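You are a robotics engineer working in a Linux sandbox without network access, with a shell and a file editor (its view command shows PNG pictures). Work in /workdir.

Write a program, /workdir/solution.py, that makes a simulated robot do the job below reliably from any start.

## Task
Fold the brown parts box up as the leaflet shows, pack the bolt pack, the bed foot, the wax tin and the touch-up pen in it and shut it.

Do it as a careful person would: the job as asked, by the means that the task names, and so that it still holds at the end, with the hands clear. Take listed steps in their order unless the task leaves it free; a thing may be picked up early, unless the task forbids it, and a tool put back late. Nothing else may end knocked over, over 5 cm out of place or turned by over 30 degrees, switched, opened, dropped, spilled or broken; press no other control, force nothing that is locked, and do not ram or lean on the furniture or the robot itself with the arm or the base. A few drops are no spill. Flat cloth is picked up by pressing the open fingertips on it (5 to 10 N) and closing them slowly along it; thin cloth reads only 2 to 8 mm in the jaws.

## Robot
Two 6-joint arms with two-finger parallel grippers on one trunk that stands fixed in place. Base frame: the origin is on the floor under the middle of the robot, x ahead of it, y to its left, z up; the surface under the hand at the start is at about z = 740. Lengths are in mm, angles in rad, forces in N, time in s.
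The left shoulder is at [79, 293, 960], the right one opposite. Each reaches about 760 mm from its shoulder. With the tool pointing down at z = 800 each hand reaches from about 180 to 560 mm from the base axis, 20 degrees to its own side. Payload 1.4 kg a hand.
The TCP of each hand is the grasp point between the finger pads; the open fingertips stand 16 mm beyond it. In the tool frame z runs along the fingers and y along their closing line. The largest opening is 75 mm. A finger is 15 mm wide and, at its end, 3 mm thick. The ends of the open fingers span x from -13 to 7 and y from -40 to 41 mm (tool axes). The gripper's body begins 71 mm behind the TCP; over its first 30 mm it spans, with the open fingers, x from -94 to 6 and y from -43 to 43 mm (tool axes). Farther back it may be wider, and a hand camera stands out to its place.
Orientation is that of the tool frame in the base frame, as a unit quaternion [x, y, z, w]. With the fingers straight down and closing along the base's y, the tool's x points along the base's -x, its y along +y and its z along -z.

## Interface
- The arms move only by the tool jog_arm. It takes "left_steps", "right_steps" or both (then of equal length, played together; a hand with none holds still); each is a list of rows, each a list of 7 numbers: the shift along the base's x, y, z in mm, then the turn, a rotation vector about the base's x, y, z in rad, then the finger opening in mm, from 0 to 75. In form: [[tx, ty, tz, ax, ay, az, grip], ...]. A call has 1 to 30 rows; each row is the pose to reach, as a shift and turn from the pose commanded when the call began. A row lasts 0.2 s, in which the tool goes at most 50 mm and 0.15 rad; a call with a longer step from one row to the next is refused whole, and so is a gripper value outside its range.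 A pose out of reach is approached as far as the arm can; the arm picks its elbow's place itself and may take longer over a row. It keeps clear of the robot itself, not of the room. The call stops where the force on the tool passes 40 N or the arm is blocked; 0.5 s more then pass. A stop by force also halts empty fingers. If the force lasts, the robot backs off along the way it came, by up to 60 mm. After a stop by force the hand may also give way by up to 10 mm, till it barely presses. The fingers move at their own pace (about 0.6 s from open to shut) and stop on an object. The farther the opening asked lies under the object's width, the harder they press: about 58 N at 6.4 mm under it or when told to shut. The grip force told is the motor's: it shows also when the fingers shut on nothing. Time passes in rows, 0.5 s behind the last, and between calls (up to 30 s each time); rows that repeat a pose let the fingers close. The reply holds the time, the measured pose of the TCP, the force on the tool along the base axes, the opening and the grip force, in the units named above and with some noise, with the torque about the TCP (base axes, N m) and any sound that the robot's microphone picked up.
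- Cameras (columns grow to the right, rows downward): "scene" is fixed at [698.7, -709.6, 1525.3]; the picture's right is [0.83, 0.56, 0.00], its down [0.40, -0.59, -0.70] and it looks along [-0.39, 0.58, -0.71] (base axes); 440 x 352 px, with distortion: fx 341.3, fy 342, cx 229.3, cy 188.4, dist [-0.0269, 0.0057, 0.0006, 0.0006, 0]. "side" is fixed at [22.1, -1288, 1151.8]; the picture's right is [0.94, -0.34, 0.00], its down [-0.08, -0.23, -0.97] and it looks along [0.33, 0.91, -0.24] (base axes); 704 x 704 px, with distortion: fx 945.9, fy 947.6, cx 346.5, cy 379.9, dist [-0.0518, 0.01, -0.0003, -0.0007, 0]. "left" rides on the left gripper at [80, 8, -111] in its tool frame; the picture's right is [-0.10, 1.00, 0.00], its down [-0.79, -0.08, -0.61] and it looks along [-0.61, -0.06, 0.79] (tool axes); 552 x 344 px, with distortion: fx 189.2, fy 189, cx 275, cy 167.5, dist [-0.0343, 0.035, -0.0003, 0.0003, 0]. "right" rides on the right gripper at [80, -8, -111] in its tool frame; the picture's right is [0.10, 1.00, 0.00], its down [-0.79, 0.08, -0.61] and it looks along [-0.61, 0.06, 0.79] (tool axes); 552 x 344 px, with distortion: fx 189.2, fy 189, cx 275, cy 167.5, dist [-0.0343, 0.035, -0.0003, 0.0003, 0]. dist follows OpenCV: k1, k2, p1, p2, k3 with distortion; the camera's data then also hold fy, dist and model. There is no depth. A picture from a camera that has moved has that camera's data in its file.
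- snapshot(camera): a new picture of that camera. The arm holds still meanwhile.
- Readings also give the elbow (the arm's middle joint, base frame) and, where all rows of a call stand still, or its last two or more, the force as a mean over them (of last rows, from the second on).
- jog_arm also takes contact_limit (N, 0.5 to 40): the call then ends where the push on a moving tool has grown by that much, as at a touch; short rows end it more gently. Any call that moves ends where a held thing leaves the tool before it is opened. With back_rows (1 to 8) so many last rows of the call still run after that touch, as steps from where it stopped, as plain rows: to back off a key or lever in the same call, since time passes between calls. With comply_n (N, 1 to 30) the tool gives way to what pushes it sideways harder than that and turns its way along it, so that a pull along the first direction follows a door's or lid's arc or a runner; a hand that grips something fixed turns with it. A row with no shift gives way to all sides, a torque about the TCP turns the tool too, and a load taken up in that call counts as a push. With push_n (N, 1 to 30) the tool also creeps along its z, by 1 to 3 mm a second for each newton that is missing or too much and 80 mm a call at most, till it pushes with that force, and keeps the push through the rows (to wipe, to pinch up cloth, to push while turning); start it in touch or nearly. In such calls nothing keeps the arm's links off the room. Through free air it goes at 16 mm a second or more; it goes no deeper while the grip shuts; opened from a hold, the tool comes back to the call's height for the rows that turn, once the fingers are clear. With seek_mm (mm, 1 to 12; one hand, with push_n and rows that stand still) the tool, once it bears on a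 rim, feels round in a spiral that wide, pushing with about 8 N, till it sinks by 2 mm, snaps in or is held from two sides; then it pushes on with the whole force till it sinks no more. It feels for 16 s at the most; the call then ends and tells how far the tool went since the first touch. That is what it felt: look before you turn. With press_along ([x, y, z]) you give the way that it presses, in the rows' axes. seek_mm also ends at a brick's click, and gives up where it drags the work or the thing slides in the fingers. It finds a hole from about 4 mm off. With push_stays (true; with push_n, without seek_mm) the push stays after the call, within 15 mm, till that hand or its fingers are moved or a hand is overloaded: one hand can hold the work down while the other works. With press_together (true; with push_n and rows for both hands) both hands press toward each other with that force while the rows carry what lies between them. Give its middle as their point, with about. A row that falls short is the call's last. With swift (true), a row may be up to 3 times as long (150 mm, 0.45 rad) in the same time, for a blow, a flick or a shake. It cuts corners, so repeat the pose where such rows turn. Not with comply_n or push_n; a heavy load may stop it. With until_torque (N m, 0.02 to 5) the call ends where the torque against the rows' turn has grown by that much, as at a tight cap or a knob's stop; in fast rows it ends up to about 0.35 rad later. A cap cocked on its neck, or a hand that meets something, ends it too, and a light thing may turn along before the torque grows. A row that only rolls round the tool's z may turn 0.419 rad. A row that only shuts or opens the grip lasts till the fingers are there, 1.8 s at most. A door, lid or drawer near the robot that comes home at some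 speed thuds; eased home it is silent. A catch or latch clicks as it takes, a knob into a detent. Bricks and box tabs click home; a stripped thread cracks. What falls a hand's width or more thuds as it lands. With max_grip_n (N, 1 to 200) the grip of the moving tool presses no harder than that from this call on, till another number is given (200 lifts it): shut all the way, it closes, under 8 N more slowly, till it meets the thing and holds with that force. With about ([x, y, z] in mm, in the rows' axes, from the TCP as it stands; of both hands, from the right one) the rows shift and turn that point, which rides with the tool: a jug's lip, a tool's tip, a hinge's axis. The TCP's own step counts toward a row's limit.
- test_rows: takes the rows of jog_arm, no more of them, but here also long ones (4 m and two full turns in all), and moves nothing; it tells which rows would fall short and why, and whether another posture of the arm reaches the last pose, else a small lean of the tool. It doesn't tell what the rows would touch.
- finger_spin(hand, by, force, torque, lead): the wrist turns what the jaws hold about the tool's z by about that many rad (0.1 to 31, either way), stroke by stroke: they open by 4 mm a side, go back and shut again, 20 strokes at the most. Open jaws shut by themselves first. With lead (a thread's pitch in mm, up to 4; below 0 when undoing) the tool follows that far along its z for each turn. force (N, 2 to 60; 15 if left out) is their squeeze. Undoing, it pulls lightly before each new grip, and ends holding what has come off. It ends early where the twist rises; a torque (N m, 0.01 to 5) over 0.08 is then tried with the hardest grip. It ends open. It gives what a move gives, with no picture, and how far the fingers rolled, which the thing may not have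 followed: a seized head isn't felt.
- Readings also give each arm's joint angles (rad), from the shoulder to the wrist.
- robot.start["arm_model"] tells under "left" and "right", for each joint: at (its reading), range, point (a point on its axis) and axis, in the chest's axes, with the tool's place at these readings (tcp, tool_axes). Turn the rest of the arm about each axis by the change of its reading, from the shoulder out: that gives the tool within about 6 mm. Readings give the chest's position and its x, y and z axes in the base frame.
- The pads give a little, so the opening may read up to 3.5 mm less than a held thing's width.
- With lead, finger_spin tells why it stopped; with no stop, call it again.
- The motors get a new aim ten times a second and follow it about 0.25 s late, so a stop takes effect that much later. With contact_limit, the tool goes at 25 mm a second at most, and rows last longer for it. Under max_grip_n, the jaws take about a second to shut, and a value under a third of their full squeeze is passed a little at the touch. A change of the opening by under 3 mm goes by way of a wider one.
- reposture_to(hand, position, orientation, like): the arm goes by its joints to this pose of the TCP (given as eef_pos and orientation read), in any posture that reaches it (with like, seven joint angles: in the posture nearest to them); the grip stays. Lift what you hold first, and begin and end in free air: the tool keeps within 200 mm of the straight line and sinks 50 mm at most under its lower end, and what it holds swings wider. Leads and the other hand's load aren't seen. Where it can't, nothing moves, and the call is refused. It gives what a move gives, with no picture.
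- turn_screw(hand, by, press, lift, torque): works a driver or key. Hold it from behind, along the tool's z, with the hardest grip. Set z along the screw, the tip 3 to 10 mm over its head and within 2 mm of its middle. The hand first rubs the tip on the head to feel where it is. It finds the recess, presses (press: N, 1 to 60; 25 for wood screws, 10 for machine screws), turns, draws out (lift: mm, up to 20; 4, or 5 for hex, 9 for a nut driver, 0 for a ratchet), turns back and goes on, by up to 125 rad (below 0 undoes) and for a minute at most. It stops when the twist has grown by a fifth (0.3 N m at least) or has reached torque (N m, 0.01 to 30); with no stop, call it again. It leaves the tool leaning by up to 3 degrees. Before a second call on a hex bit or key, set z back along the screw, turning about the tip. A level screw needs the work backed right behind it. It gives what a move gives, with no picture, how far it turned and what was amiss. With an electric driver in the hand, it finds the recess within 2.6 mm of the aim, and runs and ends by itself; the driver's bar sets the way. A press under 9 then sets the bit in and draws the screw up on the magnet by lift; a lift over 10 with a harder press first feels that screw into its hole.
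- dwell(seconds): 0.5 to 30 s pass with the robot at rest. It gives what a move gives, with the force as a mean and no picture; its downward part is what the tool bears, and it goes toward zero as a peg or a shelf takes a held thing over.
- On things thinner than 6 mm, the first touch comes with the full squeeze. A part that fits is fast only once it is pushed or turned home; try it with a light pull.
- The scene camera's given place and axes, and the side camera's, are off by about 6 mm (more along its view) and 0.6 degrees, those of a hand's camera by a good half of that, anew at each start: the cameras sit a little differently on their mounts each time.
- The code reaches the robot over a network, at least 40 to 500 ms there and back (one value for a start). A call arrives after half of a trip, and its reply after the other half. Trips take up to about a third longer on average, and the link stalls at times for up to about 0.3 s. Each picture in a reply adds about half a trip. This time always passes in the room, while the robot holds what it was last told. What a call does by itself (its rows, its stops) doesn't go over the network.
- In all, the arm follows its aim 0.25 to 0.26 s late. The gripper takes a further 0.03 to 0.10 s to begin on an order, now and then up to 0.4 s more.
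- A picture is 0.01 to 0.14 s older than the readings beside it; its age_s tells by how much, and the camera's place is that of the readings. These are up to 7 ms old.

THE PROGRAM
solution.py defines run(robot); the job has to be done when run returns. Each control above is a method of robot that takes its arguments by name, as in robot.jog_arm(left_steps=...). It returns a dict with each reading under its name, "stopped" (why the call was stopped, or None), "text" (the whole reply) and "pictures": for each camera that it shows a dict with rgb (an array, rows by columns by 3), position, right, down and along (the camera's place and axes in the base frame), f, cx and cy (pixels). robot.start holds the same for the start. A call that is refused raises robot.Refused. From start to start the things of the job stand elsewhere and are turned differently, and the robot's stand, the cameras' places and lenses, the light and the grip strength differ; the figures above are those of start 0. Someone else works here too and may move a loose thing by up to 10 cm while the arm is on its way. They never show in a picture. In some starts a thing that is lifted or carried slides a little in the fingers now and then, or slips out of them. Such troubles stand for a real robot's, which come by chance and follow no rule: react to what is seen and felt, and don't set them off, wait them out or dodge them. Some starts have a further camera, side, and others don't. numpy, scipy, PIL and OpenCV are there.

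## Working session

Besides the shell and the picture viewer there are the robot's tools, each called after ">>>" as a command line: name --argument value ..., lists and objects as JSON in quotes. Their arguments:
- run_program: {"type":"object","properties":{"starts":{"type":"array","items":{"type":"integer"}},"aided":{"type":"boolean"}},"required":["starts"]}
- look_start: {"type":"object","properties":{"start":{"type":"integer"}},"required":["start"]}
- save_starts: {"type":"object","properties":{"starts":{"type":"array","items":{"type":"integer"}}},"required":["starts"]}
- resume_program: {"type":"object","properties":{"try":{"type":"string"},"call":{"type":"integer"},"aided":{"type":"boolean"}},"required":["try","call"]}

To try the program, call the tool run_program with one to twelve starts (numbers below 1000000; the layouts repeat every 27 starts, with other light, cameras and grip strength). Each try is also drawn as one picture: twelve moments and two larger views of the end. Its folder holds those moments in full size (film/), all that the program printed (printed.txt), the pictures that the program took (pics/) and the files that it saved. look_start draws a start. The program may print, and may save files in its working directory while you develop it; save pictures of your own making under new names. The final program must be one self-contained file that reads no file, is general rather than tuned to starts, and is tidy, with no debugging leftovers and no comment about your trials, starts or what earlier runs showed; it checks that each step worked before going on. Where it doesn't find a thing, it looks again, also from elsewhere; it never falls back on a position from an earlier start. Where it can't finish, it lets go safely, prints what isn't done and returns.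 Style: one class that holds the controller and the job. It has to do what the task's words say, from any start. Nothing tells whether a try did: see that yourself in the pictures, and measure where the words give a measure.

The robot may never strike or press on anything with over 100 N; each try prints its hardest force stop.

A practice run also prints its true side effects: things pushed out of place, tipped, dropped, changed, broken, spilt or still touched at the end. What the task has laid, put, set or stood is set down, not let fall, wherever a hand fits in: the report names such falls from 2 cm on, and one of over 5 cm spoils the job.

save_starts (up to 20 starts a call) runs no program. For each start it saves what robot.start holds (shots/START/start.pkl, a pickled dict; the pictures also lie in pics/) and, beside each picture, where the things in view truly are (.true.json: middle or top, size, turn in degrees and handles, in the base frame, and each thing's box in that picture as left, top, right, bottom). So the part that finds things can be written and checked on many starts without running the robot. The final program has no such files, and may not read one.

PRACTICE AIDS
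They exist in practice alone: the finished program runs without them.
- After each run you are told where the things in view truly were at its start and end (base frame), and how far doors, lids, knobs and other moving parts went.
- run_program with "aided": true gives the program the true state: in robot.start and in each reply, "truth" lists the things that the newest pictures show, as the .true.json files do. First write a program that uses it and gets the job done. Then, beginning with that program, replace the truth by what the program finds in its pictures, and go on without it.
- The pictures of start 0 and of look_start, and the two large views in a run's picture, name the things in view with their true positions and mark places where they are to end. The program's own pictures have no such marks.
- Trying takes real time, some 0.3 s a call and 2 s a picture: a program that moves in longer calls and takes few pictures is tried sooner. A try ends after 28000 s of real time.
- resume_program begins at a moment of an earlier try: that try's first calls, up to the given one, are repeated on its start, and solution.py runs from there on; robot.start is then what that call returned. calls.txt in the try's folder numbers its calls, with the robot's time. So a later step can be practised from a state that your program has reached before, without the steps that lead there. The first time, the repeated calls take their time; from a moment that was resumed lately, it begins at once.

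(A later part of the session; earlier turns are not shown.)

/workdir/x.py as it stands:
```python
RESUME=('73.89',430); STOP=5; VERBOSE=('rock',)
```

>>> resume_program --try "073_start89" --call 430 --aided true

```text
start 89: the program ran to its end; ended at 942 s after 107 calls; force stops 1, the hardest at 40 N; side effects: none; picture: runs/077_start89/film.png
truly, at the start (base frame, mm): brown parts box middle [503.0, -5.0, 741.0], turned 27.0 degrees; bolt pack middle [776.0, -351.0, 751.0], turned 103.0 degrees; brown parts box inside top [503.0, -4.0, 743.0], turned 27.0 degrees; bed foot middle [409.0, -373.0, 751.0], turned 28.0 degrees; wax tin middle [696.0, 442.0, 750.0], turned -170.0 degrees; touch-up pen middle [588.0, 345.0, 749.0], turned 97.0 degrees; brown parts box left side middle [399.0, -58.0, 741.0], turned to 0.0 degrees (shut 90.0, open 0.0); brown parts box left front ear middle [455.0, -168.0, 741.0], turned to -0.0 degrees (shut 90.0, open 0.0); brown parts box left back ear middle [344.0, 50.0, 741.0], turned to 0.0 degrees (shut 90.0, open 0.0); brown parts box lid flap middle [344.0, 308.0, 741.0], turned to 0.0 degrees (shut 90.0, open 0.0); brown parts box front wall middle [559.0, -114.0, 741.0], turned to -0.0 degrees (shut 90.0, open 0.0); brown parts box wall top middle [572.0, -140.0, 741.0], turned to -0.0 degrees (shut 90.0, open 0.0); brown parts box back wall middle [448.0, 104.0, 741.0], turned to -0.0 degrees (shut 90.0, open 0.0); brown parts box inner wall middle [585.0, -165.0, 741.0], turned to -0.0 degrees (shut 90.0, open 0.0); brown parts box left lid wing middle [298.0, 163.0, 741.0], turned to 0.0 degrees (shut 90.0, open 0.0); brown parts box right lid wing middle [489.0, 260.0, 741.0], turned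 to 0.0 degrees (shut 90.0, open 0.0)
truly, at the end (base frame, mm): brown parts box middle [410.0, -12.0, 741.0], turned -2.0 degrees; bolt pack middle [776.0, -351.0, 751.0], turned 103.0 degrees; brown parts box inside top [410.0, -10.0, 743.0], turned -2.0 degrees; bed foot middle [427.0, -462.0, 751.0], turned 2.0 degrees; wax tin middle [696.0, 442.0, 750.0], turned -170.0 degrees; touch-up pen middle [588.0, 345.0, 749.0], turned 97.0 degrees; brown parts box wall top middle [407.0, -105.0, 793.0], turned to 80.0 degrees (shut 90.0, open 0.0); brown parts box inner wall middle [407.0, -101.0, 769.0], turned to 99.1 degrees (shut 90.0, open 0.0); brown parts box front wall middle [407.0, -109.0, 767.0], turned to 89.5 degrees (shut 90.0, open 0.0); brown parts box right back ear middle [476.0, 86.0, 767.0], turned to 76.5 degrees (shut 90.0, open 0.0); brown parts box left back ear middle [349.0, 84.0, 768.0], turned to 89.2 degrees (shut 90.0, open 0.0); brown parts box back wall middle [414.0, 110.0, 741.0], turned to -0.0 degrees (shut 90.0, open 0.0); brown parts box left front ear middle [344.0, -103.0, 768.0], turned to 89.6 degrees (shut 90.0, open 0.0); brown parts box right side middle [501.0, -15.0, 767.0], turned to 90.3 degrees (shut 90.0, open 0.0); brown parts box left side middle [318.0, -9.0, 767.0], turned to 88.7 degrees (shut 90.0, open 0.0); brown parts box lid middle [417.0, 227.0, 741.0], turned to 0.0 degrees (shut 90.0, open 0.0)
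truly, parts that move: brown parts box left side turns from 90 (shut) to 0 (open) degrees: 0 at the start, -0.2 to 139.8 on the way, 88.7 at the end; brown parts box left front ear turns from 90 (shut) to 0 (open) degrees: -0 at the start, -10 to 136.4 on the way, 89.6 at the end; brown parts box left back ear turns from 90 (shut) to 0 (open) degrees: 0 at the start, -8.1 to 150.5 on the way, 89.2 at the end; brown parts box lid flap turns from 90 (shut) to 0 (open) degrees: 0 at the start, 0 to 0.3 on the way, 0.3 at the end; brown parts box front wall turns from 90 (shut) to 0 (open) degrees: -0 at the start, -4 to 90 on the way, 89.5 at the end; brown parts box wall top turns from 90 (shut) to 0 (open) degrees: -0 at the start, -0 to 107 on the way, 80 at the end; brown parts box back wall turns from 90 (shut) to 0 (open) degrees: -0 at the start, -1.7 to 3.9 on the way, -0 at the end; brown parts box inner wall turns from 90 (shut) to 0 (open) degrees: -0 at the start, -0 to 109.8 on the way, 99.1 at the end
```

```bash
cd /workdir; grep -v '^con\|^stance' runs/077_start89/log.txt | sed 's/| dB [-0-9,]*//; s/ [fb]e[+-]=[0-9]*//g; s/ s[+-]=[0-9]*//g' | cut -c1-120 | head -40
```

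```text
== sliding the box #0 M430 t=792 real=748 cpu=1
446 obs 0.91 box 404,-13,-0 mv 1,2,0 err 4,-1,0,0
== raising the front wall #0 M442 t=812 real=767 cpu=2
470 obs 0.83 box 406,-17,-1 mv 2,-4,-1 err 3,0,0,0 front=26(24) top=33(30) inner=5(11)(81)
== creasing the front wall's top #0 M466 t=850 real=807 cpu=4
488 obs 0.87 box 406,-13,-1 mv 0,4,-1 err 4,2,0,0 front=19(17) top=60(56) inner=9(11)(81)
== rolling the inner wall over #0 M484 t=877 real=834 cpu=6
522 rock up r tip -3,-95,13 g 15.7/0  front=90 inner=109 top=70
525 rock 26 r tip -2,-93,10 g 8.6/28  
527 rock 18 r tip -2,-93,9 g 9.2/17  top=73
  !! 528 ['heard: click, click']
529 rock 12 r tip -2,-93,8 g 9.1/12  inner=100 top=80
537 obs 0.87 box 407,-10,-2 mv 1,3,0 err 3,-1,0,0 front=90(90) top=114(80) inner=75(99)
== END #0 M533 t=941 real=931 cpu=9
```

```bash
cd /workdir && ls && cat mk.sh && cat final.py && wc -l src/*.py
```

```text
__pycache__
cal1.py
cal2.py
cal3.py
cal4.py
cal5.pkl
dry.py
dryall.sh
e.py
e1.py
e2.py
e3.py
e4.py
e5.py
e6.py
e7.py
e7b.py
e8.py
e9.py
final.py
last.sh
lg.sh
mk.sh
pics
pics.sh
runs
shots
sm.py
solution.py
src
src_55
src_66
start0
sub.py
t1.py
t10.py
t11.py
t12.py
t13.py
t14.py
t15.py
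t2.py
t20.py
t21.py
t22.py
t23.py
t24.py
t25.py
t26.py
t27.py
t28.py
t29.py
t3.py
t30.py
t4.py
t5.py
t6.py
t7.py
t8.py
t9.py
templ.npy
util.py
v
x.py
x1.py
x10.py
x11_raise.py
x12_shut.py
x13_tuck.py
x14.py
x2.py
x3.py
x4.py
x5.py
x6.py
x7.py
x8.py
x9.py
#!/bin/bash
cd /workdir; cat src/base.py src/view.py src/box.py src/things.py src/core.py $(ls src/s?_*.py 2>/dev/null) src/dev.py "$@" > solution.py; python3 -m py_compile solution.py
import re,ast
parts='base view box things core s1_find s2_fold s3_lid s4_pack s5_main'.split()
s=''.join(open(f'/workdir/src/{p}.py').read() for p in parts)
s=''.join(l for l in s.splitlines(True) if not re.match(r'\s*(self\.(pr|dbg|mark)\(|pr = dbg)',l))
s=re.sub(r'\n+(\n(?:def|class) )',r'\n\n\1',s)
ast.parse(s); assert not re.search(r'self\.(pr|dbg|mark|terr)\(|fmt\(',s)
open('/workdir/solution.py','w').write(s); print(len(s.splitlines()),'lines; long:',[i+1 for i,l in enumerate(s.splitlines()) if len(l)>120])
   224 src/base.py
   167 src/box.py
   288 src/core.py
   101 src/dev.py
    95 src/exp.py
   190 src/s1_find.py
   509 src/s2_fold.py
   147 src/s3_lid.py
   177 src/s4_pack.py
   185 src/s5_main.py
   165 src/things.py
   117 src/view.py
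  2365 total
```

```bash
cd /workdir && echo "VERBOSE=('rock','half','down','pressed','drawn')" > x.py && ./mk.sh x.py && time python3 dry.py 1 23 2>&1 | tail -20; cat sm.py
```

```text
1 pack>480,-460  pen>390,440 pfe+:r-3/42 pfe+:r-3/42 bs+:l-50/62t45 pfe-:r-3/42 pfe-:r-3/42 bs-:l-55/58t25 fe+:-8/138 fe-:-3/138 be+:-8/150 be-:2/150 binner:r-55/-45t25 bw+:l-50/58t45 bw-:l-50/49t45 sw-:l0/36 bflap:l-55/53t25 pack>433,-25 drawfoot@668:54,-196,-23 foot>339,-58  tin>339,11  pen>388,-25 t=1211 n=438 cpu=27
23 pack>450,-460 foot>360,-460 pfe+:r-3/42 pfe+:r-3/42 bs+:l-50/62t45 pfe-:r-3/42 pfe-:r-3/42 bs-:l-55/58t25 fe+:-8/138 fe-:-3/138 be+:-8/150 be-:2/150 binner:r-55/-45t25 bw+:l-50/58t45 bw-:l-50/49t45 sw-:l0/36 bflap:l-55/53t25 pack>433,-25 foot>339,-58 draw tin@706:46,-218,-32  tin>339,11  pen>388,-25 t=1202 n=435 cpu=23
import sys,re,glob
def short(s):
    for a,b in ((' the ',' '),('front ear','fe'),('back ear','be'),('touch-up ',''),('bolt ',''),('bed ',''),('wax ',''),('lifting ','L'),('folding ','F'),('sliding box','sl'),('turning ','T'),('packing ','P'),('putting ','A'),(' aside',''),('raising ','R'),(' wall',''),("creasing front's top",'top'),('rolling inner over','roll'),('locking inner','lock'),('shutting lid','shut'),('s in','')): s=s.replace(a,b)
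    return s
run=sys.argv[1]
for d in sorted(glob.glob('runs/%03d_start*'%int(run))):
    if sys.argv[2:] and d.split('start')[1] not in sys.argv[2:]: continue
    o=[];cur=None;end=''
    for l in open(d+'/log.txt'):
        l=l.strip()
        if m:=re.match(r'== (.*) #(\d+) M(\d+) t=(\d+) real=(\d+) cpu=(\d+)',l):
            cur=dict(w=m[1],a=int(m[2]),M=m[3],x=[],ang=''); o.append(cur); end=f't{m[4]} r{m[5]} c{m[6]}'
        elif cur is None: 
            if not l.startswith(('edge','stance')): print(l[:150])
        elif m:=re.match(r'\d+ obs ([\d.]+) .*?mv (\S+)(?: err (\S+))?(.*)',l):
            e=max(abs(float(v)) for v in (m[3] or '0').split(','))
            if float(m[1])<.7 or e>9: cur['x'].append(f'obs{m[1][1:]}e{e:.0f}')
            key={'L':r'fe.','Fs':r's.','Fw':r'w.','Ff':'flap','Tf':r'fe.','Tb':r'be.','Rb':'back|lid','sh':'back|lid'}; s=short(cur['w']); k=key.get(s[:2]) or key.get(s[0])
            if k: cur['ang']='/'.join(t or v for n,v,t in re.findall(r' (\S+)=(-?\d+)(?:\((-?\d+)\))?',m[4]) if re.fullmatch(k,n) and (s[-1] not in '+-' or n[-1]==s[-1]))
        elif l.startswith('!!'):
            if 'held thing' not in l or cur['w'].startswith('p'): cur['x'].append('OOR' if 'OOR' in l else 'clk' if 'click' in l else l[3:75])
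        elif l.startswith(cur['w']+':'): cur['x'].append(short(l[len(cur['w'])+1:]).strip())
        elif l.startswith(('GAVE','File','Trace')) or 'Error' in l or ': ' in l: cur['x'].append(l[:150])
    print(d[9:],end,' '.join((short(c['w']) if not c['a'] else '+')+(':'+c['ang'] if c['ang'] else '')+(f"[M{c['M']} "+'; '.join(dict.fromkeys(c['x']))+']' if set(c['x'])-{'clk'} else '!'*len(c['x'])) for c in o if not(c['w'].startswith('folding the side') and not c['x'] and not c['ang'])))
real	0m50.431s
user	0m50.228s
sys	0m0.085s
```

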